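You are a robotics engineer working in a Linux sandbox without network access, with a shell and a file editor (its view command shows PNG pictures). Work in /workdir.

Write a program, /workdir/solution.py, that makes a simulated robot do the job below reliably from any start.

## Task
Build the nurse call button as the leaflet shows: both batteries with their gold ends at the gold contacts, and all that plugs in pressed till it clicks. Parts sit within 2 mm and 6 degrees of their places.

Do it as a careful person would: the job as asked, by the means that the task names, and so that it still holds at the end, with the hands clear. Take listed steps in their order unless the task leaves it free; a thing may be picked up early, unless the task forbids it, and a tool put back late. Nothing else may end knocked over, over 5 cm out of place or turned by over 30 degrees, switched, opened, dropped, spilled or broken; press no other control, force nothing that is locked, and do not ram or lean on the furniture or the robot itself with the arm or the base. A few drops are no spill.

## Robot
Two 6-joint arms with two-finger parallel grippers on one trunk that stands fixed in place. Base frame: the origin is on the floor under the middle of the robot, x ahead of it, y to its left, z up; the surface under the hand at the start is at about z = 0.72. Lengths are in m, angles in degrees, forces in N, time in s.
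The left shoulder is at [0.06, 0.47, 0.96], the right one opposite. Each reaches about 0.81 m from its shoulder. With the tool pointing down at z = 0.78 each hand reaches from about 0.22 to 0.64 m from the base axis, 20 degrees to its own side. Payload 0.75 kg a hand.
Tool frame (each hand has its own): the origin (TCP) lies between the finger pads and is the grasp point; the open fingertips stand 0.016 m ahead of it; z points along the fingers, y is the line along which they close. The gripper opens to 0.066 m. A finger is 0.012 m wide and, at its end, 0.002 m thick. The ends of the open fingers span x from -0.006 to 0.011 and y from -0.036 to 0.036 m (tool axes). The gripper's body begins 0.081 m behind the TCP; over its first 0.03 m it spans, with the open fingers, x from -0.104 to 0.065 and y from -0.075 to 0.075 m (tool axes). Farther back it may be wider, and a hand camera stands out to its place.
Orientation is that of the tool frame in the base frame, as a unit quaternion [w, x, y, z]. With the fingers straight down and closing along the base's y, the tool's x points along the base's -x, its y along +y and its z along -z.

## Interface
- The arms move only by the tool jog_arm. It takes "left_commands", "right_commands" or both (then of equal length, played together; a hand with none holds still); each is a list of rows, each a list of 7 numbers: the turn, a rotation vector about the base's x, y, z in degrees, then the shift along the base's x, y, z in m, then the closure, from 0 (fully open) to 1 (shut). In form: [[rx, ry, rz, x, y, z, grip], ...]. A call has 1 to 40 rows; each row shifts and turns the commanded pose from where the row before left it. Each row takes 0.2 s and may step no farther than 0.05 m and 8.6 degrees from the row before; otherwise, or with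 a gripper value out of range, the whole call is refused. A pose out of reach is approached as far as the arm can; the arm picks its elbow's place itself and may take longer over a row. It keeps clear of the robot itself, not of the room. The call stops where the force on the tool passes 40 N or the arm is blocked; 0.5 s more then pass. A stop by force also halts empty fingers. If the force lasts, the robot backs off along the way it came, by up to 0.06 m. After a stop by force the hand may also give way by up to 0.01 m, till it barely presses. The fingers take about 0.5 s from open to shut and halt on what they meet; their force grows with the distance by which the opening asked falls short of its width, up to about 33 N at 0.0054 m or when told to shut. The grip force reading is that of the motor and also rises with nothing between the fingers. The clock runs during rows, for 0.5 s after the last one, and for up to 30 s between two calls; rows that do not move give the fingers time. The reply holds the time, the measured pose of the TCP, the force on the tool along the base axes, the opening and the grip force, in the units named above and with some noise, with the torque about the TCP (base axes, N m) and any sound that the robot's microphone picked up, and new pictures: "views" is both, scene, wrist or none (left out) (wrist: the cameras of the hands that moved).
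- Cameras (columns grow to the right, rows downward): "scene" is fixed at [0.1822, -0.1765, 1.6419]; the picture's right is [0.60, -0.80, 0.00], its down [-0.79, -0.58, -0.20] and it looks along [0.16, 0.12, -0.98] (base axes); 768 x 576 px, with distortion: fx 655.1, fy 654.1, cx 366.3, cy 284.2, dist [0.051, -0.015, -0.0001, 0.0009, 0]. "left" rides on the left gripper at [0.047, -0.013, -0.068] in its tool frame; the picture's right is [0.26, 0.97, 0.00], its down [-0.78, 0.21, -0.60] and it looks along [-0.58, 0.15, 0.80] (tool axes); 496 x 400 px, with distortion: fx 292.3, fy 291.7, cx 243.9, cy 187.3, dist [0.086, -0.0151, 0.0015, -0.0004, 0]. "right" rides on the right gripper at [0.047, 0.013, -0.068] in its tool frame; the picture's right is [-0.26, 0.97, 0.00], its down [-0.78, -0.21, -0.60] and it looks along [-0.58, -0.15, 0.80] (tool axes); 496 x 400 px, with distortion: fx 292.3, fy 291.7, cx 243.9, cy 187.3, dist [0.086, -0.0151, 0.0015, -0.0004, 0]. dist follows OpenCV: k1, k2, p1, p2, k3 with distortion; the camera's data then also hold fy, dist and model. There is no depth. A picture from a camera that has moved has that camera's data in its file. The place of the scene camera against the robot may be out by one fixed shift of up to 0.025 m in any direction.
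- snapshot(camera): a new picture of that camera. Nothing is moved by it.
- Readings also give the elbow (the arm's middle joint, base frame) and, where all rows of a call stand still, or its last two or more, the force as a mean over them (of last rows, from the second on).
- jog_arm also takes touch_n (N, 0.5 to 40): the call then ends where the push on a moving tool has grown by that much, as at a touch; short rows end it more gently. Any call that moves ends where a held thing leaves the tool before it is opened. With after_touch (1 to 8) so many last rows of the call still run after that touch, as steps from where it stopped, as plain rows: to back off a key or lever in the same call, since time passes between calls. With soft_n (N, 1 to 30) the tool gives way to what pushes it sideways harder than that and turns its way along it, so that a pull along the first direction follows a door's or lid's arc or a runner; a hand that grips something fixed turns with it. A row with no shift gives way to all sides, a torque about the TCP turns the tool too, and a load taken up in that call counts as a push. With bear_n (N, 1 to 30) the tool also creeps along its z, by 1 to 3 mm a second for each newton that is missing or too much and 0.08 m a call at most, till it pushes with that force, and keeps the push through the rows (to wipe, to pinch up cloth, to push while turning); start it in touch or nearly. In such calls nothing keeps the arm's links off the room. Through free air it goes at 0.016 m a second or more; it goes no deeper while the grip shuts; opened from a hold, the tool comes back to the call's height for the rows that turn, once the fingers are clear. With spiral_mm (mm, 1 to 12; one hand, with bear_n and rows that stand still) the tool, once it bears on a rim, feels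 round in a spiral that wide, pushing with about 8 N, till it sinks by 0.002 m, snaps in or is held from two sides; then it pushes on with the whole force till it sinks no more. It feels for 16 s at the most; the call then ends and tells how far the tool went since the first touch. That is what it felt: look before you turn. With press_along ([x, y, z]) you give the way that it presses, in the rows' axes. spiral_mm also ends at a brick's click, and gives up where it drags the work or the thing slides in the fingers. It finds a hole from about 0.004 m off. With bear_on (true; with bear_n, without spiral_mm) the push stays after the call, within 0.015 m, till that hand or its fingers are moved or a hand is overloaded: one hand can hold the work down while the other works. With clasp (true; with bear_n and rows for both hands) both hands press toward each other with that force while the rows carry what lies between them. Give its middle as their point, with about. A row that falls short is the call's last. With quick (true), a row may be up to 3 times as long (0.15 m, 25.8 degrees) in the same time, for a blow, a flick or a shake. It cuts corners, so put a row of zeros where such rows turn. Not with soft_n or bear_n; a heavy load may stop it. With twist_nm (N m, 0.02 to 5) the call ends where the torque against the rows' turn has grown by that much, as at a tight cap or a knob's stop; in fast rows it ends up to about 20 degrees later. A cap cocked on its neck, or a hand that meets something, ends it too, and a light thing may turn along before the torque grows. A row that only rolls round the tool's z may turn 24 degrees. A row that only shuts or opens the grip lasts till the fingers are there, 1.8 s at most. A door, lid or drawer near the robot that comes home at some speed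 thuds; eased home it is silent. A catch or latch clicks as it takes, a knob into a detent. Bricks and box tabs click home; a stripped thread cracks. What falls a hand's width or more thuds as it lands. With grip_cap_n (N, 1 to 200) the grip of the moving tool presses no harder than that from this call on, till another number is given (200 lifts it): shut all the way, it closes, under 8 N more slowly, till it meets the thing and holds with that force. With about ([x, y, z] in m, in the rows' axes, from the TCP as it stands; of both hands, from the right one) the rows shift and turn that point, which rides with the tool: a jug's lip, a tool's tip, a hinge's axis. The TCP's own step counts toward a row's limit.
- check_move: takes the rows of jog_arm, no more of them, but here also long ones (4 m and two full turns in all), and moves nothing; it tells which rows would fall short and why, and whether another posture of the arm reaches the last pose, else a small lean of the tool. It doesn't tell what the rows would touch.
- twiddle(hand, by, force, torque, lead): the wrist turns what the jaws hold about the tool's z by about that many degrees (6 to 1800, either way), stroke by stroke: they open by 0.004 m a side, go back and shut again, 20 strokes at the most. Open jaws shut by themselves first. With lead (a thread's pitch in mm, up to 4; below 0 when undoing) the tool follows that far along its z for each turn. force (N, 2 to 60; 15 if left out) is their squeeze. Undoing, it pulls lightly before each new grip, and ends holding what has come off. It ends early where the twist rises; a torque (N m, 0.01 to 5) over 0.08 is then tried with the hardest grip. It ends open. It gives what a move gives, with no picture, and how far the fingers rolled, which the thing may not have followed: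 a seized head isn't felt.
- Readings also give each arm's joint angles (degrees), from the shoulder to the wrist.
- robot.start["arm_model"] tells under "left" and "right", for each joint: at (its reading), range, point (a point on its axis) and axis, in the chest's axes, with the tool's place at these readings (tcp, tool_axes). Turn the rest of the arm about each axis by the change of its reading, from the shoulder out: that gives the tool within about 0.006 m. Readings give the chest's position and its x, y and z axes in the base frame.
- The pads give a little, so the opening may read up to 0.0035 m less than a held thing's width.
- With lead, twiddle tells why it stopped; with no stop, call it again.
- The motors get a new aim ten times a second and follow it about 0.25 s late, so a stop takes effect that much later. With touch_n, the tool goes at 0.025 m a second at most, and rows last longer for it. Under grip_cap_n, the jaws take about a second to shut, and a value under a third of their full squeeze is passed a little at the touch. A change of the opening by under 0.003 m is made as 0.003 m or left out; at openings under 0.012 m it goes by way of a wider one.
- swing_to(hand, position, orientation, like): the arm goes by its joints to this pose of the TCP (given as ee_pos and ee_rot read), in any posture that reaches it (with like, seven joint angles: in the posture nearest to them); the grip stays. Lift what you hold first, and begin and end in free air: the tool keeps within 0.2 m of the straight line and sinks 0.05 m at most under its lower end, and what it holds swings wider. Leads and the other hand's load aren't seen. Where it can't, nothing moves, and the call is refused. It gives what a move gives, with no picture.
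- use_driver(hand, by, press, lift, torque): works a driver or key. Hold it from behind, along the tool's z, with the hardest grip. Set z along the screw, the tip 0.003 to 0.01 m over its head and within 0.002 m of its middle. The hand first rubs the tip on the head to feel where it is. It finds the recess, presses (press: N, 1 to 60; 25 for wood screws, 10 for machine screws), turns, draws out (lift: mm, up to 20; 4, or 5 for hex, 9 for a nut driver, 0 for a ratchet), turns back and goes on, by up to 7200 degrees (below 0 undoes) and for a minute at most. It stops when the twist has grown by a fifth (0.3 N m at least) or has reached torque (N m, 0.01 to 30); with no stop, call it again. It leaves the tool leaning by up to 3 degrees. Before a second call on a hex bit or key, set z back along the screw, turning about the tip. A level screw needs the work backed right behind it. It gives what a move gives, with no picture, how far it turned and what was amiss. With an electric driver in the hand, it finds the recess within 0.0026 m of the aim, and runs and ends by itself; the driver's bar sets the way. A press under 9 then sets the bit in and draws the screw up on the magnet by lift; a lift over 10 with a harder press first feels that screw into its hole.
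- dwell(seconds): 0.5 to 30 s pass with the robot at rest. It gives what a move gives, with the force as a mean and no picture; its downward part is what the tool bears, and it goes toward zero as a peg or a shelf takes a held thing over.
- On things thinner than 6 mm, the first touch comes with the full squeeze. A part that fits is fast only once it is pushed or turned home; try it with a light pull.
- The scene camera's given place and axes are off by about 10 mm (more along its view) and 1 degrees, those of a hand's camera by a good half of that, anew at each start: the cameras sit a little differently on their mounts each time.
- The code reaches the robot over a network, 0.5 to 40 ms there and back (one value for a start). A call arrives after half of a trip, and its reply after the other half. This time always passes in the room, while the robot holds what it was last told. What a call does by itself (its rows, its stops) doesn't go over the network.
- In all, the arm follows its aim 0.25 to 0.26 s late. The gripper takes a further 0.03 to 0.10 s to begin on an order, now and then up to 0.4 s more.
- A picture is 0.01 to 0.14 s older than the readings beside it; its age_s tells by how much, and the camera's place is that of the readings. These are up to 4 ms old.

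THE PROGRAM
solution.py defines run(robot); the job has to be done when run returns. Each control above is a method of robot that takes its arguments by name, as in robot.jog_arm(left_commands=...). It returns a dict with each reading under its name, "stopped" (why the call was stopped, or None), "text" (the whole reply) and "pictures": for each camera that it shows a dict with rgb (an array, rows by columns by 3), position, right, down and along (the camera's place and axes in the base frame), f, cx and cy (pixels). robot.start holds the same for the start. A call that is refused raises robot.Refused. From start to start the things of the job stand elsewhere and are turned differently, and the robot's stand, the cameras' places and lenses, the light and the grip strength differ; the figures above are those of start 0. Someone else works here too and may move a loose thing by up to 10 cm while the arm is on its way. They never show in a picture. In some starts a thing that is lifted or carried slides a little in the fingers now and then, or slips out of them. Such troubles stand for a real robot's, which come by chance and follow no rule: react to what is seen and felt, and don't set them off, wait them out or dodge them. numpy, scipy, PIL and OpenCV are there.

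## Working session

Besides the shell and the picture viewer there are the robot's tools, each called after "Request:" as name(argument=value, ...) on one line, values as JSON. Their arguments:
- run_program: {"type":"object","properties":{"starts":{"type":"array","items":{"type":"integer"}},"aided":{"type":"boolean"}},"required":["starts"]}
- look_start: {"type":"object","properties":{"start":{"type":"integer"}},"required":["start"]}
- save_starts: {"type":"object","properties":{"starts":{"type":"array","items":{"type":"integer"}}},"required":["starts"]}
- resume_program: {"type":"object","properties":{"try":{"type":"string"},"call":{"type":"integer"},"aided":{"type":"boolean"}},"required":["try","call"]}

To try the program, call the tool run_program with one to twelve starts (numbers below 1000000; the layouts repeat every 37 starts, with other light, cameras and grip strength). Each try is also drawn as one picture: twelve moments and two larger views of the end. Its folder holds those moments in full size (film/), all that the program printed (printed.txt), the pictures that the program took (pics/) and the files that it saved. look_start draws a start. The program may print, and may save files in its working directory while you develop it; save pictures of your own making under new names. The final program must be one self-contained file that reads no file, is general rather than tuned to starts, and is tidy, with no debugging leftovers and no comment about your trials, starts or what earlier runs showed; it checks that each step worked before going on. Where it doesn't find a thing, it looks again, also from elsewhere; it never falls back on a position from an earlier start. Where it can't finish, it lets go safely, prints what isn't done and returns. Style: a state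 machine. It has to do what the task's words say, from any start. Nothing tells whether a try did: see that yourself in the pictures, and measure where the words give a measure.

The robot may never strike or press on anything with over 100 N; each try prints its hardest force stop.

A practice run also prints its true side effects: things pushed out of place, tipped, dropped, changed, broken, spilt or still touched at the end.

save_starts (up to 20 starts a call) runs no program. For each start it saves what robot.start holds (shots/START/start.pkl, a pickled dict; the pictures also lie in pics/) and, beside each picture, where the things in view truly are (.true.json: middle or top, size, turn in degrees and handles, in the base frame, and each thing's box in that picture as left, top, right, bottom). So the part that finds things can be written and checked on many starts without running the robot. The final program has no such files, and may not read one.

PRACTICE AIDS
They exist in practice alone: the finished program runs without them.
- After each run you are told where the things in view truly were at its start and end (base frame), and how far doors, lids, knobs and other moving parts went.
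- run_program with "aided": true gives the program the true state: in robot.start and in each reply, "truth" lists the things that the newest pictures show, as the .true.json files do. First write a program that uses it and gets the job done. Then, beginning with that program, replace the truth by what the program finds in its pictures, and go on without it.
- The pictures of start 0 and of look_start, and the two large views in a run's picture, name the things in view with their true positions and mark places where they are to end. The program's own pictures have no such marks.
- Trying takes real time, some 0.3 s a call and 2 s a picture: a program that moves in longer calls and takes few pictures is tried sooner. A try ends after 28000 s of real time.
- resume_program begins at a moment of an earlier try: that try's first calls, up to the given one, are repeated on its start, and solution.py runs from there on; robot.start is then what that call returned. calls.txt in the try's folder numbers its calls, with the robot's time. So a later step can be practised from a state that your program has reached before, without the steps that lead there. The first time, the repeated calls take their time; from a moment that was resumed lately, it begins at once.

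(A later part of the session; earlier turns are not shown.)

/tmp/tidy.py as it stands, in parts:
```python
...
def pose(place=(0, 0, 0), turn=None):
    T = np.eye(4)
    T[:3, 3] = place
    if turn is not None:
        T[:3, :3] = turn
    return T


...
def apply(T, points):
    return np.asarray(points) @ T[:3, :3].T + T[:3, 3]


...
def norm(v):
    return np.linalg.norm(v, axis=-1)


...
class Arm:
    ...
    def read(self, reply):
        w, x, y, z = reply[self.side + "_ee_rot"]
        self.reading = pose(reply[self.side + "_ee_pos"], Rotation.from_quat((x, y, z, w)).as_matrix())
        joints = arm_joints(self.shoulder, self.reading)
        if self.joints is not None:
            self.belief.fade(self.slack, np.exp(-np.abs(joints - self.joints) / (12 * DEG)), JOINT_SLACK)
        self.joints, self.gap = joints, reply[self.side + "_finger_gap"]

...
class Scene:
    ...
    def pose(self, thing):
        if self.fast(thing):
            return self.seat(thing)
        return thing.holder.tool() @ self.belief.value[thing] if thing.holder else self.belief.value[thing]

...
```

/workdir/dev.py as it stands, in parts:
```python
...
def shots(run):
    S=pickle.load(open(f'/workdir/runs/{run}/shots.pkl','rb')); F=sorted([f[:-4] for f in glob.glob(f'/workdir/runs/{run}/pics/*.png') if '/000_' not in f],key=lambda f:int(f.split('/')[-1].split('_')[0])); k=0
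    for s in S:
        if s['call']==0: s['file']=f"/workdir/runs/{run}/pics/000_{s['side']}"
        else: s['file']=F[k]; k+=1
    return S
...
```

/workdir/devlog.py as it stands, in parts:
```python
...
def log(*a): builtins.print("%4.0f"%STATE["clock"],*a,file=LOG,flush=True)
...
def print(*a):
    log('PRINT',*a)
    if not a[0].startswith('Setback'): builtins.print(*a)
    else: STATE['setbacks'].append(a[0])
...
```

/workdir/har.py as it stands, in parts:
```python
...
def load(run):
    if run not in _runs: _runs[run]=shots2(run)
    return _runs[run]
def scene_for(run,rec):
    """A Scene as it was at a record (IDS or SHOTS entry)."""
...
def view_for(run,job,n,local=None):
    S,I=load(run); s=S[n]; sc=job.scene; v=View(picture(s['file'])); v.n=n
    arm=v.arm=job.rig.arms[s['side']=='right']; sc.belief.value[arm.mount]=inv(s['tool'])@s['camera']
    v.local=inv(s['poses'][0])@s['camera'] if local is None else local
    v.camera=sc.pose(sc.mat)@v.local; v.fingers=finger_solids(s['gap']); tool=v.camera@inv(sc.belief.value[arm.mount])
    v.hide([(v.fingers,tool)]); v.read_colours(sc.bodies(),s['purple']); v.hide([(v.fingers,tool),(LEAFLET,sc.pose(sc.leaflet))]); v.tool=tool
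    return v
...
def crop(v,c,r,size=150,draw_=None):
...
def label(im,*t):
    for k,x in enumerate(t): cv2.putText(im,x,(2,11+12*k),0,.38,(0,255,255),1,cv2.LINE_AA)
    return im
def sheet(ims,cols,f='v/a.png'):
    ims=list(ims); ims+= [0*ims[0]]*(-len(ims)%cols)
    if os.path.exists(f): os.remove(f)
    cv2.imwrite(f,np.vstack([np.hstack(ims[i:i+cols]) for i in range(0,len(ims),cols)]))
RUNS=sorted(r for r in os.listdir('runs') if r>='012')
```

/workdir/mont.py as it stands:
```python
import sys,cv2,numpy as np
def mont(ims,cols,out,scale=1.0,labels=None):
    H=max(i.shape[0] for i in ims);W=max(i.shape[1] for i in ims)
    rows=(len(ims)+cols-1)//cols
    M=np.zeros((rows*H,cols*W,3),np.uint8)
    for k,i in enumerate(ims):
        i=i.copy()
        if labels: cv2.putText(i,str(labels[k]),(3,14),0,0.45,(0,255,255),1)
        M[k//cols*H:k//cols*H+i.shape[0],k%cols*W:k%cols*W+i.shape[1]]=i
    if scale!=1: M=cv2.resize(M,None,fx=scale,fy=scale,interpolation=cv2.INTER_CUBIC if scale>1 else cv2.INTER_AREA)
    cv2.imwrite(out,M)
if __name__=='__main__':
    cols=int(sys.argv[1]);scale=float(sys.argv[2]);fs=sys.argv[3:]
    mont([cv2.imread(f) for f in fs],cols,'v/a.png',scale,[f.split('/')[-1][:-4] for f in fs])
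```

View /workdir/runs/048_start221/film.png

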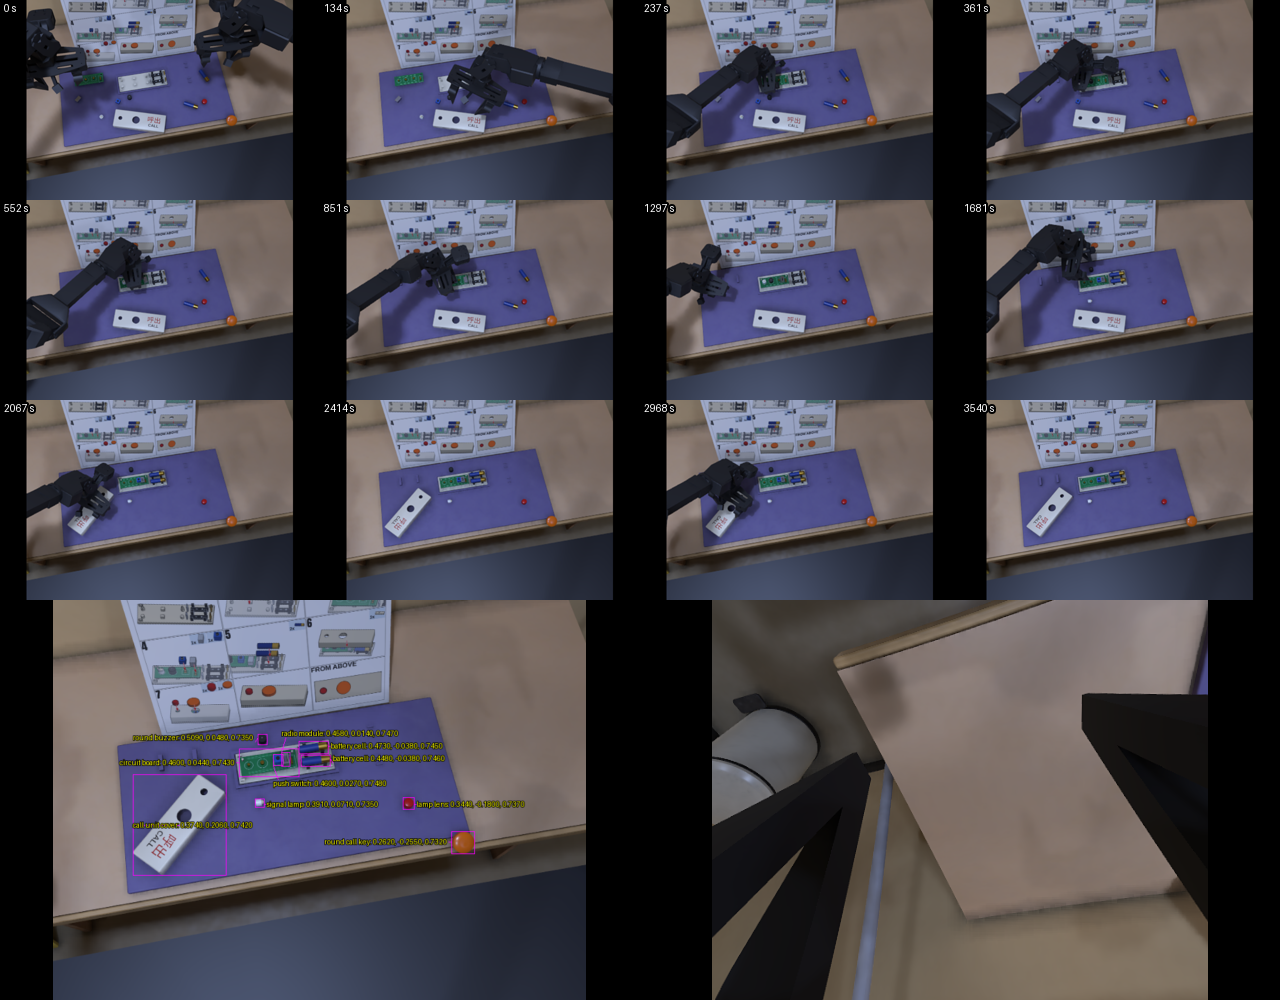

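```bash
cd /workdir && export OMP_NUM_THREADS=1 OPENBLAS_NUM_THREADS=1 && cat > t76.py <<'E'
from har import *
S,I=load('048_start221'); last={}
for n,s in enumerate(S):
    for k in ('circuit board','buzzer','lamp','radio','back'):
        if k in s['truth']:
            t=s['truth'][k][0]; v=(tuple(t['centre']),t['tilt'])
            if k not in last or norm(np.array(v[0])-last[k][0])>.0015 or abs(v[1]-last[k][1])>3:
                if s['call']>190: print(n,s['call'],k,v)
                last[k]=v
E
python t76.py | head -30; sed -n 1080,1260p runs/048_start221/log.txt | grep -v "work board" | cut -c1-160
```

```text
62 286 buzzer ((0.459, 0.056, 0.749), 1)
78 358 radio ((0.454, 0.005, 0.749), 1)
92 405 buzzer ((0.459, 0.056, 0.748), 11)
100 455 buzzer ((0.458, 0.057, 0.748), 7)
105 481 buzzer ((0.46, 0.057, 0.749), 2)
105 481 lamp ((0.46, 0.081, 0.75), 1)
105 481 radio ((0.454, 0.006, 0.751), 0)
110 506 buzzer ((0.459, 0.056, 0.751), 0)
110 506 lamp ((0.459, 0.08, 0.752), 0)
110 506 radio ((0.456, 0.016, 0.747), 90)
137 650 radio ((0.458, 0.017, 0.749), 148)
151 765 lamp ((0.446, 0.081, 0.747), 90)
151 765 radio ((0.459, 0.015, 0.747), 180)
156 786 lamp ((0.446, 0.079, 0.747), 90)
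156 786 radio ((0.46, 0.013, 0.747), 180)
159 805 circuit board ((0.461, 0.043, 0.743), 0)
159 805 buzzer ((0.509, 0.048, 0.735), 0)
159 805 lamp ((0.451, 0.074, 0.748), 86)
173 885 circuit board ((0.459, 0.045, 0.743), 0)
173 885 lamp ((0.391, 0.07, 0.735), 90)
173 885 radio ((0.457, 0.015, 0.747), 180)
260 1317 back ((0.459, 0.017, 0.739), 0)
270 1447 back ((0.46, 0.015, 0.739), 0)
1516    v171 back ok 52/52 s1.0 [-0.4  0.4 -0.2] [ 0.1  0.1 -0. ]
1516    v171 circuit board ok 121/193 s2.1 [ 0.1 -0.1  0.5] [ 1.3  0.3 -0.3]
1516    v171 switch ok 57/68 s0.4 [ 0.   0.  -0.1] [-0.2 -0.  -0.2]
1518    v172 back ok 41/42 s0.8 [-0.2 -0.2  0. ] [-0.1  0.   0. ]
1518    v172 circuit board ok 106/183 s3.0 [-0.1 -0.7 -0.2] [-0.3 -0.5 -0.1]
1518    v172 switch ok 51/67 s0.4 [ 0.   0.1 -0.1] [0.2 0.  0. ]
1518 - insert switch left #862 cpu 360   [-0.  0. -1.] [-0.2  1.1  0.1]
1527    settle [ 3.2 -4.  -2.6] -> [-0.4 -0.1 -2.5] [ 0.7  0.6 -0.1] 8
1534      push 4 [-0.5  1.   6.8] [-0.6 -0.2  0.2] F [-3.1  2.7  0.2] gap 13.2
1535      push 8 [-1.   3.1  7.2] [ 0.6  0.1 -0.2] F [-3.3  2.5  5.6] gap 13.2
1537      push 12 [-1.1  3.2  4.7] [ 0.4 -0.1 -0.3] F [-2.9  0.4  7.3] gap 13.2
1538      push 16 [-1.4  3.2  2.9] [ 0.9  0.1 -0.2] F [-3.3  1.6 10. ] gap 13.2
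1539    #880 None snap []
1539      push 19 [-1.5  3.4 -0.7] [ 0.7 -0.1 -0.2] F [ 7.3 -8.8 14.2] gap 13.2
1540      push None [-1.7  3.2 -0.3] [ 0.6 -0.2 -0.2] F [ 0.7 -1.  -4.3] gap 13.2
1545 - check switch left #883 cpu 360   
1546    v173 back ok 84/84 s1.3 [-0.4  1.2  0. ] [ 0.1  0.1 -0. ]
1546    v173 circuit board ok 165/216 s1.6 [-1.  1. -0.] [-0.   0.1 -0.2]
1546    v173 switch ok 61/76 s1.8 [0.1 0.9 0.7] [-1.1  0.1 -0.1]
1546 - decide switch left #885 cpu 360 U[-12.2  -0.3  19.6] tilt 0 yaw -1 | err [-0.2 -0.3  0.6] tilt 1 yaw -90 [ 0.8  0.6  1.  -0.1] 
1546 == next_part switch left #885 cpu 360   
1546 - examine battery left #885 cpu 360   
1558     id124 battery [174] merit 1.40 odd 0.00 sure 1 U[219.3 -19.    5.2] tilt 1 yaw -69 | err [-1.7 -0.  -1.8] tilt 9 yaw -69 0.9s
1558    v174 battery ok 91/94 s0.7 [ 0.   0.  -0.6] [-0.1  0.2  0. ]
1558 - decide battery right #888 cpu 362 U[219.2 -19.1   5. ] tilt 1 yaw -69 | err [-1.8 -0.1 -2. ] tilt 9 yaw -69 [169.1 -10.7   0.9 -69. ] 
1558 - plan battery right #888 cpu 362   
1558    plan rw14:8>13t10 cost 2.4 0.6s
1558 - pick battery right #888 cpu 363   
1564    v175 battery ok 109/117 s1.3 [ 1.2 -0.7 -0.2] [ 0.  -0.2 -0.3]
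1565    v176 battery ok 119/162 s1.3 [ 0.4 -0.1  0.6] [ 0.1 -0.2 -0.1]
1568    settle [ 0.9  0.6 -1.7] -> [ 0.8 -0.2  1.4] [ 0.  -0.3 -0.4] 2
1575    settle [0.6 1.7 1.1] -> [-0.   0.7  0.4] [-0.4 -0.5  0. ] 5
1579 - deliver battery right #902 cpu 363 U[220.9 -19.3  34.4] tilt 2 yaw -69 | err [-1.1  0.7 -2.6] tilt 11 yaw -69  [ 1.8 -0.   0.6] [ 0.3  0.1 -0. ]
1579    v177 battery ok 116/132 s1.4 [-0.2 -0.3  1.6] [-0.   0.1 -0.3]
1579    plan held>13t10 cost 1.5 0.2s
1579 - approach battery right #903 cpu 364   [ 1.8 -0.1 -1. ] [0.3 0.2 0.3]
1583    v178 back ok 292/362 s1.5 [-0.5  0.9 -0.3] [ 0.   0.  -0.1]
1583    v178 circuit board ok 32/32 s1.5 [-0.1 -0.2 -0.4] [-0.2  0.3  0.2]
1583    v178 battery ok 114/134 s0.8 [-0.1 -0.2  0.2] [-0.4 -0.  -0. ]
1585    v179 back ok 271/391 s1.0 [-0.2 -0.1 -0.1] [-0.  -0.  -0.1]
1585    v179 circuit board ok 50/51 s0.8 [-0. -0. -0.] [-0.1  0.   0.1]
1585    v179 battery ok 117/134 s0.8 [-0.2  0.  -0. ] [ 0.1 -0.  -0.1]
1585 - insert battery right #907 cpu 364   [ 1.9  0.1 -1.3] [0.4 0.4 0.3]
1587    settle [ 0.3  0.7 -1.8] -> [0.2 0.3 0.6] [ 0.6 -0.1 -0.5] 2
1595      push 4 [-1.1  0.4  5.6] [-0.3  0.5  0.8] F [-5.5 -4.2  2.5] gap 12.8
1596      push 8 [1.2 0.8 4.5] [ 0.2  0.1 -0.3] F [0.1 0.6 4.5] gap 12.8
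1598      push 12 [1.3 0.5 3.1] [ 0.3 -0.  -0.5] F [-2.8 -3.6  8.7] gap 12.8
1599    #919 None snap []
1599      push 16 [ 0.7  0.4 -0.9] [ 0.1  0.3 -0.4] F [3.2 3.3 9.2] gap 12.8
1600      push 19 [ 0.5  0.7 -1.1] [ 0.1  0.5 -0.4] F [0.4 1.  2.3] gap 12.8
1605 - check battery right #922 cpu 365   
1606    v180 back ok 303/368 s0.8 [-0.  -0.6 -0.2] [-0.  0. -0.]
1606    v180 circuit board ok 151/174 s1.1 [ 0.2 -0.9 -0.1] [-0.  -0.1 -0.1]
1606    v180 battery ok 93/113 s1.8 [-0.2  0.7 -0.2] [-2.2 -0.  -0.1]
1606 - decide battery right #924 cpu 365 U[52.4 12.3 15.9] tilt 2 yaw -0 | err [-0.6  0.3 -0.1] tilt 1 yaw 0 [ 0.6 -0.1  2.2 -0.1] 
1606 == next_part battery right #924 cpu 365   
1606 - examine battery right #924 cpu 365   
1609     id125 battery [181] merit 1.26 odd 0.00 sure 1 U[ 148.4 -118.8    5.6] tilt 0 yaw -29 | err [ 0.4 -0.8 -1.4] tilt 9 yaw -29 0.9s
1609    v181 battery ok 82/91 s1.5 [-0.1 -0.  -1.1] [ 0.3 -0.1 -0. ]
1609 - decide battery right #926 cpu 367 U[ 148.8 -118.9    5.1] tilt 1 yaw -29 | err [ 0.8 -0.9 -1.9] tilt 9 yaw -29 [143.2 -11.    0.7 -29.3] 
1609 - plan battery right #926 cpu 367   
1609    plan rw14:1>10t10 cost 1.5 0.6s
1609 - pick battery right #926 cpu 367   
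1614    v182 back ok 214/226 s0.8 [ 0.2 -0.5  0.1] [ 0. -0.  0.]
1614    v182 circuit board BAD 35/81 s3.6 [-0.6 -0.1 -0.8] [ 0.2 -0.7 -0.1]
1614    v182 battery ok 102/112 s2.4 [ 1.1  1.1 -0.9] [-0.8  0.4 -0.2]
1616    v183 back ok 130/140 s1.2 [ 0.3 -0.1  0.2] [-0.  -0.1  0. ]
1616    v183 circuit board BAD 19/49 s5.9 [-1.   0.4 -1.4] [ 0.3 -1.  -0.1]
1616    v183 battery ok 123/149 s0.6 [ 0.1 -0.2  0.3] [-0.2  0.1 -0.1]
1617    settle [ 0.3  0.7 -3.4] -> [-0.6 -0.1  0.1] [-0.5  0.3 -0.2] 1
1618    settle [-0.1  0.1  1.1] -> [-0.1  0.1  1.1] [-0.3  0.2 -0.2] 0
1623 - deliver battery right #934 cpu 368 U[ 147.3 -117.2   36.1] tilt 0 yaw -29 | err [-0.7 -0.2 -2.9] tilt 9 yaw -29  [-0.2 -0.  -1.1] [-0.   0.1  0. ]
1623    v184 back ok 74/77 s0.9 [-0.3  0.1  0. ] [-0.1 -0.   0. ]
1623    v184 circuit board BAD 33/72 s5.4 [-1.3  0.4 -1.1] [ 0.1 -0.9  0.1]
1623    v184 battery ok 109/127 s1.5 [ 0.2 -0.1  1.3] [-0.7  0.4 -0.2]
1623    plan held>10t10 cost 0.9 0.2s
1623 - approach battery right #935 cpu 368   [-0.1 -0.2 -2.4] [-0.   0.8  0.2]
1627    v185 back ok 169/225 s0.6 [-0.1  0.2 -0.1] [ 0.   0.1 -0. ]
1627    v185 circuit board ok 56/57 s1.2 [-0.1  0.1 -0. ] [-0.1  0.1  0.3]
1627    v185 battery ok 85/112 s1.7 [-0.1 -0.4  1. ] [-0.   0.  -0.4]
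1629    v186 back ok 152/242 s1.6 [ 0.1 -0.4 -0. ] [-0.   0.1 -0. ]
1629    v186 circuit board ok 77/79 s1.2 [ 0.3  0.2 -0.2] [-0.   0.  -0.1]
1629    v186 battery ok 95/130 s2.7 [-0.4 -0.6  0.6] [-1.3 -0.   0.1]
1629 - insert battery right #939 cpu 369   [ 0.9 -0.  -4. ] [-0.   2.1  0.2]
1638    settle [-0.2  0.2 -5.7] -> [-0.   0.8 -0.5] [ 0.5 -0.7  0.1] 8
1646      push 4 [0.1 0.4 6.2] [-0.3  0.7  0.2] F [-3.4 -2.7  1.9] gap 12.8
1648      push 8 [1.3 1.7 4.3] [ 0.3  0.3 -0.3] F [-0.3 -0.3  5.6] gap 12.8
1649    #956 None snap []
1649      push 12 [0.8 1.7 0.7] [ 0.5  0.6 -0.7] F [-6.5 -8.2  8.4] gap 12.8
1650      push 16 [0.6 1.8 0.5] [ 0.6  0.7 -0.7] F [2.3 3.9 1.4] gap 12.8
1654 - check battery right #959 cpu 370   
1655    v187 back ok 209/324 s1.3 [-0.1  0.9 -0.1] [ 0.1  0.1 -0.1]
1655    v187 circuit board ok 145/159 s0.7 [ 0.   0.2 -0.1] [-0.1  0.1  0.1]
1655    v187 battery ok 95/123 s1.3 [0.2 0.7 0.2] [-0.8  0.  -0.8]
1655 - decide battery right #961 cpu 371 U[ 52.4 -12.4  16.2] tilt 1 yaw -1 | err [-0.6  0.6 -0.8] tilt 2 yaw 0 [ 0.6  0.2  0.8 -0.8] 
1655 == next_part battery right #961 cpu 371   
1655 - inspect circuit board right #961 cpu 371   
1668    v188 back ok 121/121 s0.7 [-0.1 -0.4 -0. ] [-0.1  0.   0.1]
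1668    v188 circuit board ok 180/190 s0.7 [-0.2 -0.3  0.2] [-0.4  0.4 -0.1]
1668 - decide circuit board left #964 cpu 371 U[-28.8  -0.2  14.2] tilt 1 yaw -0 | err [-0.8  0.8  0.2] tilt 0 yaw 0 [ 0.3  0.2  0.6 -0.1] 
1668 == next_part circuit board left #964 cpu 371   
1668 - inspect buzzer left #964 cpu 371   
1671    v189 back ok 103/103 s0.7 [-0.3 -0.1 -0.2] [ 0.  0. -0.]
1671    v189 circuit board ok 177/193 s1.7 [-0.1 -0.4  0.5] [0.6 1.1 0.1]
1671    v189 buzzer BAD 6/38 s3.0 [-1.4  0.8 -0.6] [-1.1 -2.4  0.1]
1675    v190 back ok 103/103 s0.6 [ 0.2  0.1 -0.2] [ 0.  -0.1 -0.1]
1675    v190 circuit board ok 152/193 s2.8 [0.6 0.  0.7] [ 0.1 -0.1 -0.1]
1675    v190 buzzer BAD 11/69 s1.2 [-0.1  0.6 -0.5] [-0.9 -0.1  0.1]
1679    v191 back ok 117/117 s0.5 [-0.3 -0.  -0.1] [0. 0. 0.]
1679    v191 circuit board ok 195/262 s1.5 [-0.2  0.1 -0.3] [-0.4 -0.5 -0. ]
1679    v191 buzzer BAD 19/68 s0.8 [-0.1 -0.5 -0. ] [-0.   0.2 -0. ]
1679 - decide buzzer left #970 cpu 374 U[-39.5   0.   18.9] tilt 1 yaw -0 | err [ -7.5 -49.   12.9] tilt 0 yaw 98 [ 0.  0.  0. -0.] 
1679 == next_part buzzer left #970 cpu 374   
1679 - inspect circuit board left #970 cpu 374   
1681    v192 back ok 106/106 s0.7 [ 0.2 -0.  -0.1] [-0.  -0.1 -0.1]
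1681    v192 circuit board ok 155/190 s2.8 [ 0.5 -0.5  3. ] [-3.1  0.8  0.5]
1685    v193 back ok 168/171 s0.7 [-0.1 -0.   0.2] [-0.1  0.1  0. ]
1685    v193 circuit board ok 166/177 s0.7 [-0.2 -0.3  0.4] [ 0.1  0.5 -0.1]
1689    v194 back ok 121/132 s0.7 [-0.4 -0.1 -0. ] [0.  0.1 0. ]
1689    v194 circuit board ok 149/173 s0.8 [ 0.1 -0.1 -0.5] [-0.4 -0.3 -0.1]
1689 - decide circuit board left #976 cpu 376 U[-28.7  -0.1  13.9] tilt 0 yaw -0 | err [-0.7  0.9 -0.1] tilt 0 yaw 0 [ 0.3 -0.1  0.4 -0.1] 
1689 == next_part circuit board left #976 cpu 376   
1689 - inspect lamp left #976 cpu 376   
1692    v195 back ok 79/79 s0.5 [-0.  -0.2 -0.1] [-0. -0. -0.]
1692    v195 circuit board ok 65/129 s1.9 [ 0.1 -0.4  0.7] [ 0.2  0.1 -0. ]
1692    v195 lamp BAD 18/54 s3.2 [ 0.  -1.8  0. ] [ 1.7 -1.1  0.1]
1696    v196 back ok 85/85 s0.8 [ 0.1 -0.3  0.1] [ 0. -0. -0.]
1696    v196 circuit board ok 141/141 s0.8 [ 0.  -0.1  0. ] [0.1 0.1 0.1]
1696    v196 lamp BAD 31/70 s2.5 [ 0.8  1.1 -1.1] [-1.2  0.2  0.1]
1702    v197 back ok 102/102 s0.5 [-0.2 -0.1 -0.2] [ 0.  0. -0.]
1702    v197 circuit board ok 148/165 s1.5 [-0.1  0.3 -0.1] [-0.2 -0.1  0. ]
1702    v197 lamp ok 25/47 s4.3 [ 1.1 -1.6 -2.9] [ 1.   1.7 -0.1]
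1702 - decide lamp left #982 cpu 378 U[-61.9   1.1  16.2] tilt 2 yaw -0 | err [-7.9 70.1 10.2] tilt 90 yaw -91 [ 1.8 -2.8  1.8 -0. ] 
1702 == next_part lamp left #982 cpu 378   
1702 - inspect radio left #982 cpu 378   
1704    v198 back ok 156/172 s1.7 [ 0.4 -0.1  0.5] [ 0.1 -0.  -0. ]
1704    v198 circuit board ok 181/248 s1.2 [-0.1  0.2  0.1] [-0.1 -0.1 -0. ]
1704    v198 radio ok 44/50 s2.1 [0.8 0.4 1.6] [-0.2  0.3  0.3]
1704 - decide radio left #984 cpu 378 U[11.4 -4.5 20.1] tilt 1 yaw 0 | err [ 9.4 -1.5  2.1] tilt 180 yaw -180 [0.8 1.4 0.3 0.3] 
1704 == next_part radio left #984 cpu 378   
1704 - inspect switch left #984 cpu 378   
1706    v199 back ok 119/119 s0.3 [-0.   0.  -0.1] [ 0.  0. -0.]
1706    v199 circuit board ok 148/221 s1.1 [-0.1  0.3 -0.1] [ 0.  -0.1  0. ]
1706    v199 switch ok 58/61 s1.7 [-0.3 -0.5  0.9] [-0.4  1.8  0.8]
1706 - decide switch left #986 cpu 379 U[-11.3  -0.2  20.2] tilt 2 yaw 1 | err [-0.3  0.8  1.2] tilt 0 yaw -90 [0.5 0.8 1.7 0.8] 
1706 == next_part switch left #986 cpu 379   
1706 - inspect battery left #986 cpu 379   
1709    v200 back ok 193/220 s0.5 [0.1 0.  0.1] [0.  0.  0.1]
1709    v200 circuit board ok 139/186 s0.7 [-0.  0.  0.] [ 0.2  0.  -0. ]
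1709    v200 battery ok 88/101 s1.7 [-0.1  1.1 -0. ] [0.6 0.  0.2]
1709 - decide battery left #988 cpu 380 U[52.  12.4 16. ] tilt 1 yaw 0 | err [-1.   0.4 -0. ] tilt 1 yaw 0 [ 1.  -0.   0.6  0.2] 
```

```bash
cd /workdir && sed -n '206,220p;259,273p;313,327p;336,450p' runs/048_start221/log.txt | grep -v "work board\| back ok" | cut -c1-150
```

```text
 298 - insert buzzer left #91 cpu 144   [ 0.5  0.  -0.8] [ 0.7  3.1 -0.8]
 303    settle [ 2.1 -1.3 -0. ] -> [ 0.1 -0.3  0.3] [0.2 0.4 0.1] 4
 308      push 4 [ 0.3 -0.6  4.3] [-0.7 -0.6  0. ] F [-0.3  0.6  6.3] gap 14.8
 309      push 8 [-0.8  0.6  4.3] [-0.1 -0.   0.1] F [-1.5  1.   7.3] gap 14.8
 310      push 12 [-0.9  0.7  4.1] [-0.   0.2  0.2] F [ 0.  -0.7 10.4] gap 14.8
 312      push 16 [-1.5  1.   2.2] [-0.   0.4  0.2] F [ 1.  -1.4 12. ] gap 14.8
 313    #103 None snap []
 313      push 19 [-1.5  1.2 -0.9] [0.1 0.5 0.1] F [-0.2 -1.6 14.4] gap 14.8
 314      push None [-1.5  0.8 -0.8] [-0.1  0.4  0.1] F [ 3.1 -3.5 -0.4] gap 14.8
 319 - check buzzer left #106 cpu 145   
 320    v29 circuit board ok 283/306 s1.8 [-1.2  0.5 -0.2] [ 0.  -0.1 -0.1]
 320    v29 buzzer ok 69/69 s2.2 [0.6 0.2 0.8] [-0.  -2.7 -0. ]
 320 - decide buzzer left #108 cpu 145 U[-40.7  -0.2  18.9] tilt 2 yaw -0 | err [-0.7 -0.2  0.9] tilt 1 yaw 54 [ 0.6  0.8  2.7 -0. ] 
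 362 - insert lamp left #127 cpu 159   [ 0.6 -0.1 -0.8] [ 0.3  0.  -0.2]
 365    settle [-0.2 -1.  -4.1] -> [ 0.3 -0.2 -0.3] [ 0.6  0.5 -0.3] 3
 371      push 4 [ 0.5 -0.7  4.9] [-0.4 -0.5  0.2] F [-0.9  1.7  6.8] gap 12.0
 372      push 8 [-0.1  0.5  4.7] [-0.1 -0.1  0.2] F [-3.2  2.   8.3] gap 12.0
 373      push 12 [-0.2  0.7  4.6] [-0.1 -0.1  0.2] F [ 4.9 -5.3 11. ] gap 12.0
 375      push 16 [-0.2  1.   3. ] [ 0.1  0.1 -0.1] F [ 1.4 -2.3 12.2] gap 12.0
 376    #139 None snap []
 376      push 19 [-0.4  1.1 -0.2] [ 0.   0.  -0.1] F [  9.6 -10.5  16. ] gap 12.0
 377      push None [-0.2  0.6  0. ] [-0.1 -0.2 -0.1] F [ 7.8 -6.8  1.4] gap 12.0
 383 - check lamp left #142 cpu 159   
 384    v36 circuit board ok 216/245 s0.7 [ 0.2 -0.3 -0.2] [-0.  -0.1 -0.1]
 384    v36 lamp ok 50/69 s3.4 [-0.5  1.6  1.7] [1.  2.2 0. ]
 384 - decide lamp left #144 cpu 160 U[-65.3  -0.1  20.7] tilt 3 yaw -0 | err [-1.3 -0.1  1.7] tilt 1 yaw 130 [ 1.4  1.5  2.4 -0. ] 
 437 - insert radio left #168 cpu 178   [-1.8  0.   3.1] [-0.5  1.5 -0.6]
 443    settle [ 2.1 -3.3  0. ] -> [ 0.5 -0.4  0.8] [ 0.4  0.3 -0.3] 5
 446      push 4 [-0.1  0.9  4.5] [-0.  -0.4  0.1] F [-8.7  8.6  2.3] gap 19.2
 447      push 8 [-0.2  1.3  3. ] [ 0.7 -0.4 -0.3] F [-7.5  6.1  5.3] gap 19.2
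 448      push 12 [-0.   1.3  1.9] [ 0.7 -0.4 -0.3] F [-3.3  1.1  8.1] gap 19.2
 449      push 16 [ 0.2  1.5 -0.3] [ 0.8 -0.4 -0.7] F [-4.9  2.8 11.4] gap 19.2
 451    #179 None snap []
 451      push 19 [-0.   1.3 -3.2] [ 0.8 -0.6 -0.5] F [-1.  -0.3 16.5] gap 19.2
 452      push None [-0.   1.2 -3.1] [ 0.6 -1.  -0.6] F [  8.2 -10.   -2. ] gap 19.2
 458 - check radio left #182 cpu 178   
 459    v45 circuit board ok 218/271 s0.5 [ 0.1  0.1 -0.1] [-0.  -0.  -0.1]
 459    v45 radio ok 43/54 s3.7 [-0.1 -0.5  3.6] [ 1.8 -0.1 -1. ]
 459 - decide radio left #184 cpu 179 U[11.4 -5.4 21.6] tilt 2 yaw -1 | err [ 0.4 -0.4  3.6] tilt 0 yaw -1 [ 0.4  3.3  1.9 -1. ] 
 463 - plan switch left #186 cpu 183   
 463    plan lw14:9>9 cost 1.4 0.4s
 463 - pick switch left #186 cpu 183   
 473    v47 circuit board ok 151/169 s1.2 [ 0.1 -0.2  0.1] [-0.1  0.   0.1]
 473    v47 switch ok 69/70 s0.8 [0.1 0.1 0.1] [ 0.4  0.1 -0.7]
 474    v48 circuit board ok 66/87 s0.8 [ 0.1 -0.2 -0.1] [-0. -0.  0.]
 474    v48 switch ok 95/95 s0.6 [-0.1  0.2 -0. ] [ 0.2 -0.1  0. ]
 478    settle [ 2.  -2.3 -2.5] -> [-0.1 -0.7  0.8] [ 0.3  0.2 -0. ] 3
 484    settle [ 0.7 -1.7  1.7] -> [0.  0.  0.7] [ 0.9  0.6 -0.3] 4
 488 - deliver switch left #200 cpu 184 U[-100.2  -69.    33.6] tilt 1 yaw 56 | err [-0.2  0.   0.6] tilt 1 yaw -34  [-0.7 -0.  -1.8] [-0.1  0.8  0. ]
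 488    v49 circuit board BAD 24/56 s0.5 [-0.  -0.1 -0. ] [-0. -0.  0.]
 488    v49 switch ok 66/66 s0.8 [-0.5  0.6 -0.1] [-0.   0.1  0. ]
 488    plan held>8 cost 2.1 0.2s
 488 - approach switch left #201 cpu 185   [-0.   0.  -1.7] [ 0.   0.9 -0.1]
 494    v50 circuit board ok 127/192 s0.9 [-0.  -0.  -0.3] [-0.  -0.  -0.1]
 494    v50 switch ok 51/66 s0.8 [-0.1  0.1 -0.4] [-0.2 -0.2 -0.3]
 496    v51 circuit board ok 118/188 s1.5 [-0.1  0.1 -0.3] [-0.1 -0.1 -0.1]
 496    v51 switch ok 47/66 s0.5 [-0.   0.   0.1] [ 0.1 -0.2  0. ]
 496 - insert switch left #205 cpu 186   [-0.2  0.2 -1.4] [0.3 1.  0.2]
 502    settle [ 2.1 -2.  -2.3] -> [ 0.3 -0.1  2.1] [ 0.8  0.9 -0.2] 5
 505      push 4 [ 1.1 -0.9  5.3] [-0.5 -0.8  0. ] F [ 4.5 -4.6  5.5] gap 13.2
 506      push 8 [ 1.  -0.8  5.3] [-0.8 -1.   0. ] F [ 6.1 -6.4 -1. ] gap 13.2
 508    settle [-1.   0.8  2.7] -> [ 0.  -0.1 -1.4] [0.2 0.5 0.2] 1
 512      push 4 [ 0.6 -0.4  4.3] [-0.8 -0.9 -0.1] F [ 6.  -6.5  5.5] gap 13.2
 513      push 8 [-0.5  0.4  5.4] [-0.1 -0.2 -0.2] F [-2.7  1.2  3.2] gap 13.2
 515      push 12 [-0.8  0.9  5.2] [ 0.1 -0.3 -0. ] F [ 5.8 -9.4  7.8] gap 13.2
 516      push 16 [-1.3  1.2  5.4] [ 0.4 -0.5 -0.4] F [ 10.7 -13.   11.1] gap 13.2
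 517      push 19 [-1.3  0.6  5.9] [ 0.1 -1.  -0.2] F [  9.7 -11.   -1.3] gap 13.2
 517    v52 circuit board ok 110/195 s1.3 [-0.6 -0.9  0.1] [ 0.1  0.  -0.2]
 517    v52 switch ok 55/66 s1.2 [-0.  -0.2  0.1] [-0.7 -0.2  0. ]
 517 - withdraw switch left #224 cpu 187   [-0.1  0.2 -1.5] [0.5 1.7 0.2]
 518    v53 circuit board ok 115/160 s2.7 [ 0.2  0.5 -0.2] [-0.1 -0.1  0.2]
 518    v53 switch ok 53/66 s0.7 [ 0.1 -0.1  0.2] [-0.2 -0.2  0.1]
 518 - deliver switch left #226 cpu 187 U[-15.6  -3.7  29.1] tilt 1 yaw 180 | err [ 0.4 -0.7  0.1] tilt 1 yaw 90  [ 0.   0.1 -1.6] [0.7 1.9 0.2]
 518    v54 circuit board ok 120/184 s2.0 [ 0.2  0.3 -0.2] [-0.1 -0.1  0.1]
 518    v54 switch ok 55/66 s0.5 [ 0.1  0.  -0. ] [-0.1 -0.2  0.1]
 518    plan held>7 cost 2.5 0.4s
 518 - approach switch left #227 cpu 188   [ 0.   0.1 -1.6] [0.9 2.  0.2]
 521    v55 circuit board ok 127/181 s1.0 [ 0.1  0.2 -0.2] [-0. -0.  0.]
 521    v55 switch ok 53/66 s0.3 [ 0.  -0.  -0.1] [-0.1 -0.1 -0.1]
 523    v56 circuit board ok 112/160 s2.4 [ 0.   0.5 -0.2] [-0.  -0.1 -0. ]
 523    v56 switch ok 54/66 s0.4 [-0.1  0.1 -0.1] [-0.1 -0.1 -0.1]
 523 - insert switch left #231 cpu 189   [-0.1  0.1 -1.4] [1.1 2.2 0.4]
 534    settle [ 2.5 -1.8 -1.8] -> [ 0.7 -0.5 -0.6] [0.1 0.7 0.3] 9
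 539      push 4 [ 1.2 -0.7  8.3] [-0.6 -0.7  0.1] F [-9.5  9.6  2.5] gap 13.2
 540      push 8 [ 1.9 -0.4  7.6] [-0.6 -1.  -0. ] F [ 9.  -9.4 -3.5] gap 13.2
 545    settle [-1.9  0.4  0.4] -> [-0.4 -0.1 -0.6] [0.4 0.8 0. ] 4
 550      push 4 [ 0.9 -1.   4.6] [-1.  -1.1 -0.1] F [ 9.2 -9.7  2.8] gap 13.2
 551      push 8 [ 0.7 -0.7  4.8] [-1.  -1.4 -0.1] F [ 6.3 -5.8 -1.1] gap 13.2
 554    settle [-0.7  0.7  3.2] -> [-0.1 -0.1 -0.8] [0.5 0.6 0.1] 2
 559      push 4 [ 1.3 -1.5  8.8] [-0.5 -0.6  0.1] F [-8.2 10.1  2.5] gap 13.2
 561      push 8 [-0.7  2.1  5.9] [ 0.3 -0.1  0. ] F [ 5.4 -6.5  5.1] gap 13.2
 562      push 12 [-0.7  2.3  5.8] [ 0.2 -0.2  0.1] F [ 6.6 -7.8 10.2] gap 13.2
 563      push 16 [-1.2  3.2  5.9] [ 0.6 -0.2 -0.2] F [ 3.  -4.3 14.4] gap 13.2
 564      push 19 [-1.4  3.1  6.1] [ 0.5 -0.3 -0.3] F [ 4.  -3.8 -1.4] gap 13.2
 564    v57 circuit board ok 107/149 s1.3 [ 0.7  0.4 -0.3] [-0.  -0.1 -0. ]
 564    v57 switch ok 49/66 s0.3 [ 0.  -0.1  0.2] [-0.1 -0.  -0. ]
 564 - withdraw switch left #268 cpu 190   [ 0.   0.1 -1.6] [1.1 2.2 0.4]
 566    v58 circuit board ok 129/171 s0.9 [-0.1 -0.  -0.2] [-0.  -0.1 -0. ]
 566    v58 switch ok 53/66 s0.3 [-0.   0.  -0.2] [-0.1 -0.1 -0. ]
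 566 - deliver switch left #270 cpu 190 U[-19.1  -4.5  29.3] tilt 1 yaw 179 | err [-0.1  0.5  0.3] tilt 2 yaw 90  [-0.1  0.2 -1.4] [1.2 2.3 0.4]
 566    v59 circuit board ok 130/169 s1.4 [ 0.1 -0.1 -0.2] [-0.  -0.1 -0. ]
 566    v59 switch ok 50/66 s0.3 [ 0.  0. -0.] [ 0.1 -0.1 -0.1]
 566    plan held>7 cost 2.5 0.3s
 566 - approach switch left #271 cpu 191   [-0.1  0.2 -1.4] [1.3 2.2 0.6]
 569    v60 circuit board ok 129/183 s0.7 [ 0.  -0.1 -0.1] [-0. -0. -0.]
 569    v60 switch ok 54/66 s0.4 [ 0.   0.  -0.1] [-0.1 -0.  -0.2]
 571    v61 circuit board ok 119/178 s0.9 [ 0.   0.2 -0.1] [-0.  -0.  -0.1]
 571    v61 switch ok 52/66 s0.5 [ 0.  -0.   0.1] [-0.3 -0.   0.1]
 571 - insert switch left #275 cpu 192   [-0.1  0.1 -1.3] [1.3 2.6 0.7]
 575    settle [ 0.  -0.5 -5.9] -> [-0.2 -0.1  0.9] [0.3 0.5 0. ] 3
 578      push 4 [ 0.5 -0.3  4. ] [-0.7 -0.9  0.2] F [ 7.9 -7.2  5. ] gap 13.2
 580      push 8 [-1.   0.9  4.8] [-0.2 -0.2 -0. ] F [ 1.  -2.1  4.7] gap 13.2
 581      push 12 [-1.3  1.2  4.9] [ 0.3 -0.2 -0.3] F [ 0.5 -2.5  5.6] gap 13.2
 582      push 16 [-1.4  1.3  4.9] [ 0.5 -0.2 -0.4] F [ 1.  -4.9  8.5] gap 13.2
 583      push 19 [-1.1  0.6  5.2] [ 0.2 -0.5 -0.4] F [ 10.3 -11.1  -2.6] gap 13.2
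 583    v62 circuit board ok 128/188 s1.2 [-0.8  0.  -0.2] [-0.  -0.   0.1]
 583    v62 switch ok 58/66 s0.3 [-0.  -0.   0.1] [-0.1 -0.  -0.1]
 583 - withdraw switch left #286 cpu 193   [-0.1  0.2 -1.4] [1.3 2.7 0.8]
 584    v63 circuit board ok 130/183 s1.2 [ 0.  -0.1 -0.2] [-0.  -0.1  0.1]
 584    v63 switch ok 51/66 s0.5 [ 0.1  0.  -0.1] [0.1 0.  0. ]
```

```bash
cd /workdir && export OMP_NUM_THREADS=1 OPENBLAS_NUM_THREADS=1 && cat > t77.py <<'E'
from har import *
run='048_start221'; S,I=load(run); ims=[]
for n in map(int,sys.argv[1:]):
    s=S[n]; job,sc=scene_for(run,s); v=view_for(run,job,n); c=apply(sc.pose(sc.back),np.array([-.018,0,.018]))
    ims.append(label(crop(v,c,.05,300),'v%d call %d'%(n,s['call'])))
    print(n,s['call'],{k:(s['truth'][k][0]['centre'],s['truth'][k][0]['tilt']) for k in ('circuit board','buzzer','lamp','radio','switch')})
sheet(ims,4)
E
python t77.py 39 46 47 50 53 58 62 70 78 92 105 110
```

```text
39 150 {'circuit board': ([0.459, 0.045, 0.743], 0), 'buzzer': ([0.459, 0.056, 0.747], 0), 'lamp': ([0.459, 0.08, 0.748], 1), 'radio': ([0.428, 0.244, 0.735], 0), 'switch': ([0.397, 0.111, 0.736], 0)}
46 186 {'circuit board': ([0.459, 0.045, 0.743], 0), 'buzzer': ([0.459, 0.056, 0.748], 1), 'lamp': ([0.459, 0.08, 0.748], 1), 'radio': ([0.454, 0.005, 0.747], 0), 'switch': ([0.397, 0.111, 0.736], 0)}
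47 188 {'circuit board': ([0.459, 0.045, 0.743], 0), 'buzzer': ([0.459, 0.056, 0.748], 1), 'lamp': ([0.459, 0.08, 0.748], 1), 'radio': ([0.454, 0.005, 0.747], 0), 'switch': ([0.397, 0.111, 0.736], 0)}
50 203 {'circuit board': ([0.459, 0.045, 0.743], 0), 'buzzer': ([0.459, 0.056, 0.748], 1), 'lamp': ([0.459, 0.08, 0.748], 1), 'radio': ([0.454, 0.005, 0.747], 0), 'switch': ([0.456, 0.029, 0.781], 1)}
53 226 {'circuit board': ([0.459, 0.045, 0.743], 0), 'buzzer': ([0.459, 0.056, 0.748], 1), 'lamp': ([0.459, 0.08, 0.749], 1), 'radio': ([0.454, 0.005, 0.747], 0), 'switch': ([0.456, 0.032, 0.758], 1)}
58 270 {'circuit board': ([0.46, 0.045, 0.743], 0), 'buzzer': ([0.46, 0.056, 0.748], 1), 'lamp': ([0.46, 0.08, 0.749], 1), 'radio': ([0.455, 0.005, 0.748], 0), 'switch': ([0.455, 0.035, 0.758], 2)}
62 286 {'circuit board': ([0.459, 0.045, 0.743], 0), 'buzzer': ([0.459, 0.056, 0.749], 1), 'lamp': ([0.459, 0.08, 0.749], 1), 'radio': ([0.454, 0.005, 0.748], 1), 'switch': ([0.459, 0.028, 0.753], 1)}
70 311 {'circuit board': ([0.459, 0.045, 0.743], 0), 'buzzer': ([0.459, 0.056, 0.749], 1), 'lamp': ([0.459, 0.08, 0.749], 1), 'radio': ([0.454, 0.005, 0.748], 1), 'switch': ([0.394, 0.154, 0.736], 0)}
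78 358 {'circuit board': ([0.459, 0.045, 0.743], 0), 'buzzer': ([0.459, 0.056, 0.749], 1), 'lamp': ([0.459, 0.08, 0.749], 1), 'radio': ([0.454, 0.005, 0.749], 1), 'switch': ([0.458, 0.029, 0.754], 3)}
92 405 {'circuit board': ([0.46, 0.045, 0.743], 0), 'buzzer': ([0.459, 0.056, 0.748], 11), 'lamp': ([0.46, 0.08, 0.749], 1), 'radio': ([0.455, 0.005, 0.749], 1), 'switch': ([0.448, 0.043, 0.773], 89)}
105 481 {'circuit board': ([0.459, 0.046, 0.743], 0), 'buzzer': ([0.46, 0.057, 0.749], 2), 'lamp': ([0.46, 0.081, 0.75], 1), 'radio': ([0.454, 0.006, 0.751], 0), 'switch': ([0.459, 0.029, 0.754], 1)}
110 506 {'circuit board': ([0.459, 0.045, 0.743], 0), 'buzzer': ([0.459, 0.056, 0.751], 0), 'lamp': ([0.459, 0.08, 0.752], 0), 'radio': ([0.456, 0.016, 0.747], 90), 'switch': ([0.457, 0.035, 0.754], 1)}
```

View /workdir/v/a.png

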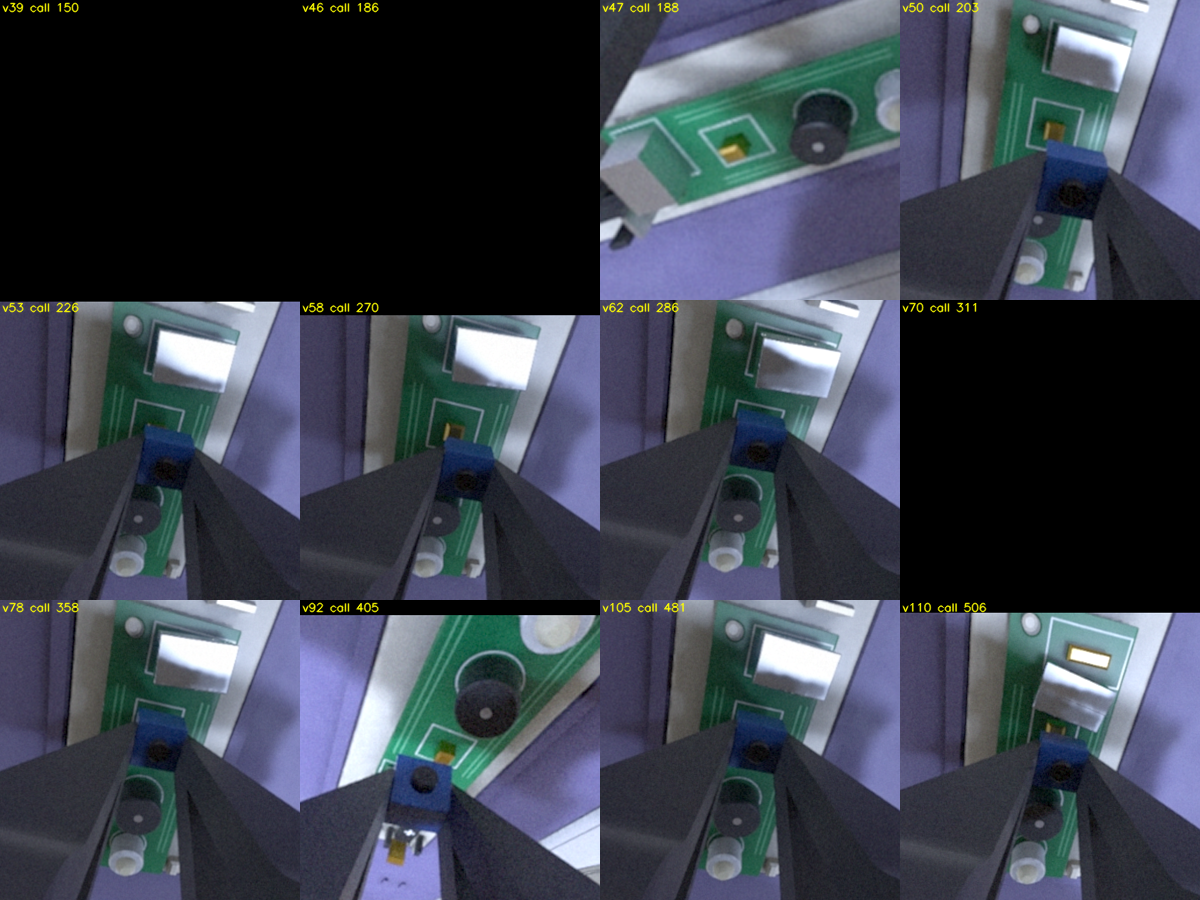

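```bash
cd /workdir && export OMP_NUM_THREADS=1 OPENBLAS_NUM_THREADS=1 && cat > t78.py <<'E'
import pickle,os,re,collections,numpy as np
from har import RUNS
import dev,__main__
tot=collections.defaultdict(collections.Counter); rows=[]
for run in [r for r in RUNS if r>='036' and os.path.exists(f'runs/{r}/shots.pkl')]:
    try: S,I=pickle.load(open(f'runs/{run}/shots.pkl','rb'))
    except Exception: continue
    if not S or 'buzzer' not in S[-1]['truth']: continue
    T=S[-1]['truth']; z={k:round(1000*T[k][0]['centre'][2])-700 for k in ('circuit board','buzzer','lamp','radio','switch') if k in T}
    z['bat']=max(round(1000*t['centre'][2])-700 for t in T['battery'])
    for k,v in z.items(): tot[k][v]+=1
    L=open(f'runs/{run}/log.txt').read(); n={k:len(re.findall('- (?:insert|press) '+k,L)) for k in ('buzzer','lamp','radio','switch')}
    if max(z['buzzer']-47,z['lamp']-48,z['radio']-47,z['switch']-48)>=2: rows.append((run,z,n))
for k,v in tot.items(): print(k,sorted(v.items()))
for r in rows: print(*r)
E
python t78.py
```

```text
circuit board [(43, 73), (50, 4), (52, 2), (53, 4), (54, 2), (55, 2), (56, 2)]
buzzer [(35, 17), (47, 29), (48, 38), (49, 5)]
lamp [(27, 1), (35, 1), (36, 16), (48, 48), (49, 23)]
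radio [(26, 3), (35, 14), (47, 49), (48, 23)]
switch [(36, 17), (48, 63), (49, 9)]
bat [(36, 17), (45, 50), (46, 21), (47, 1)]
036_start3 {'circuit board': 43, 'buzzer': 49, 'lamp': 49, 'radio': 48, 'switch': 48, 'bat': 45} {'buzzer': 3, 'lamp': 1, 'radio': 1, 'switch': 1}
036_start9 {'circuit board': 43, 'buzzer': 49, 'lamp': 49, 'radio': 47, 'switch': 48, 'bat': 45} {'buzzer': 1, 'lamp': 1, 'radio': 2, 'switch': 1}
041_start33 {'circuit board': 43, 'buzzer': 49, 'lamp': 49, 'radio': 48, 'switch': 48, 'bat': 46} {'buzzer': 1, 'lamp': 1, 'radio': 1, 'switch': 1}
048_start210 {'circuit board': 43, 'buzzer': 49, 'lamp': 48, 'radio': 47, 'switch': 48, 'bat': 45} {'buzzer': 1, 'lamp': 5, 'radio': 4, 'switch': 1}
048_start219 {'circuit board': 43, 'buzzer': 49, 'lamp': 48, 'radio': 47, 'switch': 48, 'bat': 45} {'buzzer': 1, 'lamp': 1, 'radio': 1, 'switch': 1}
```

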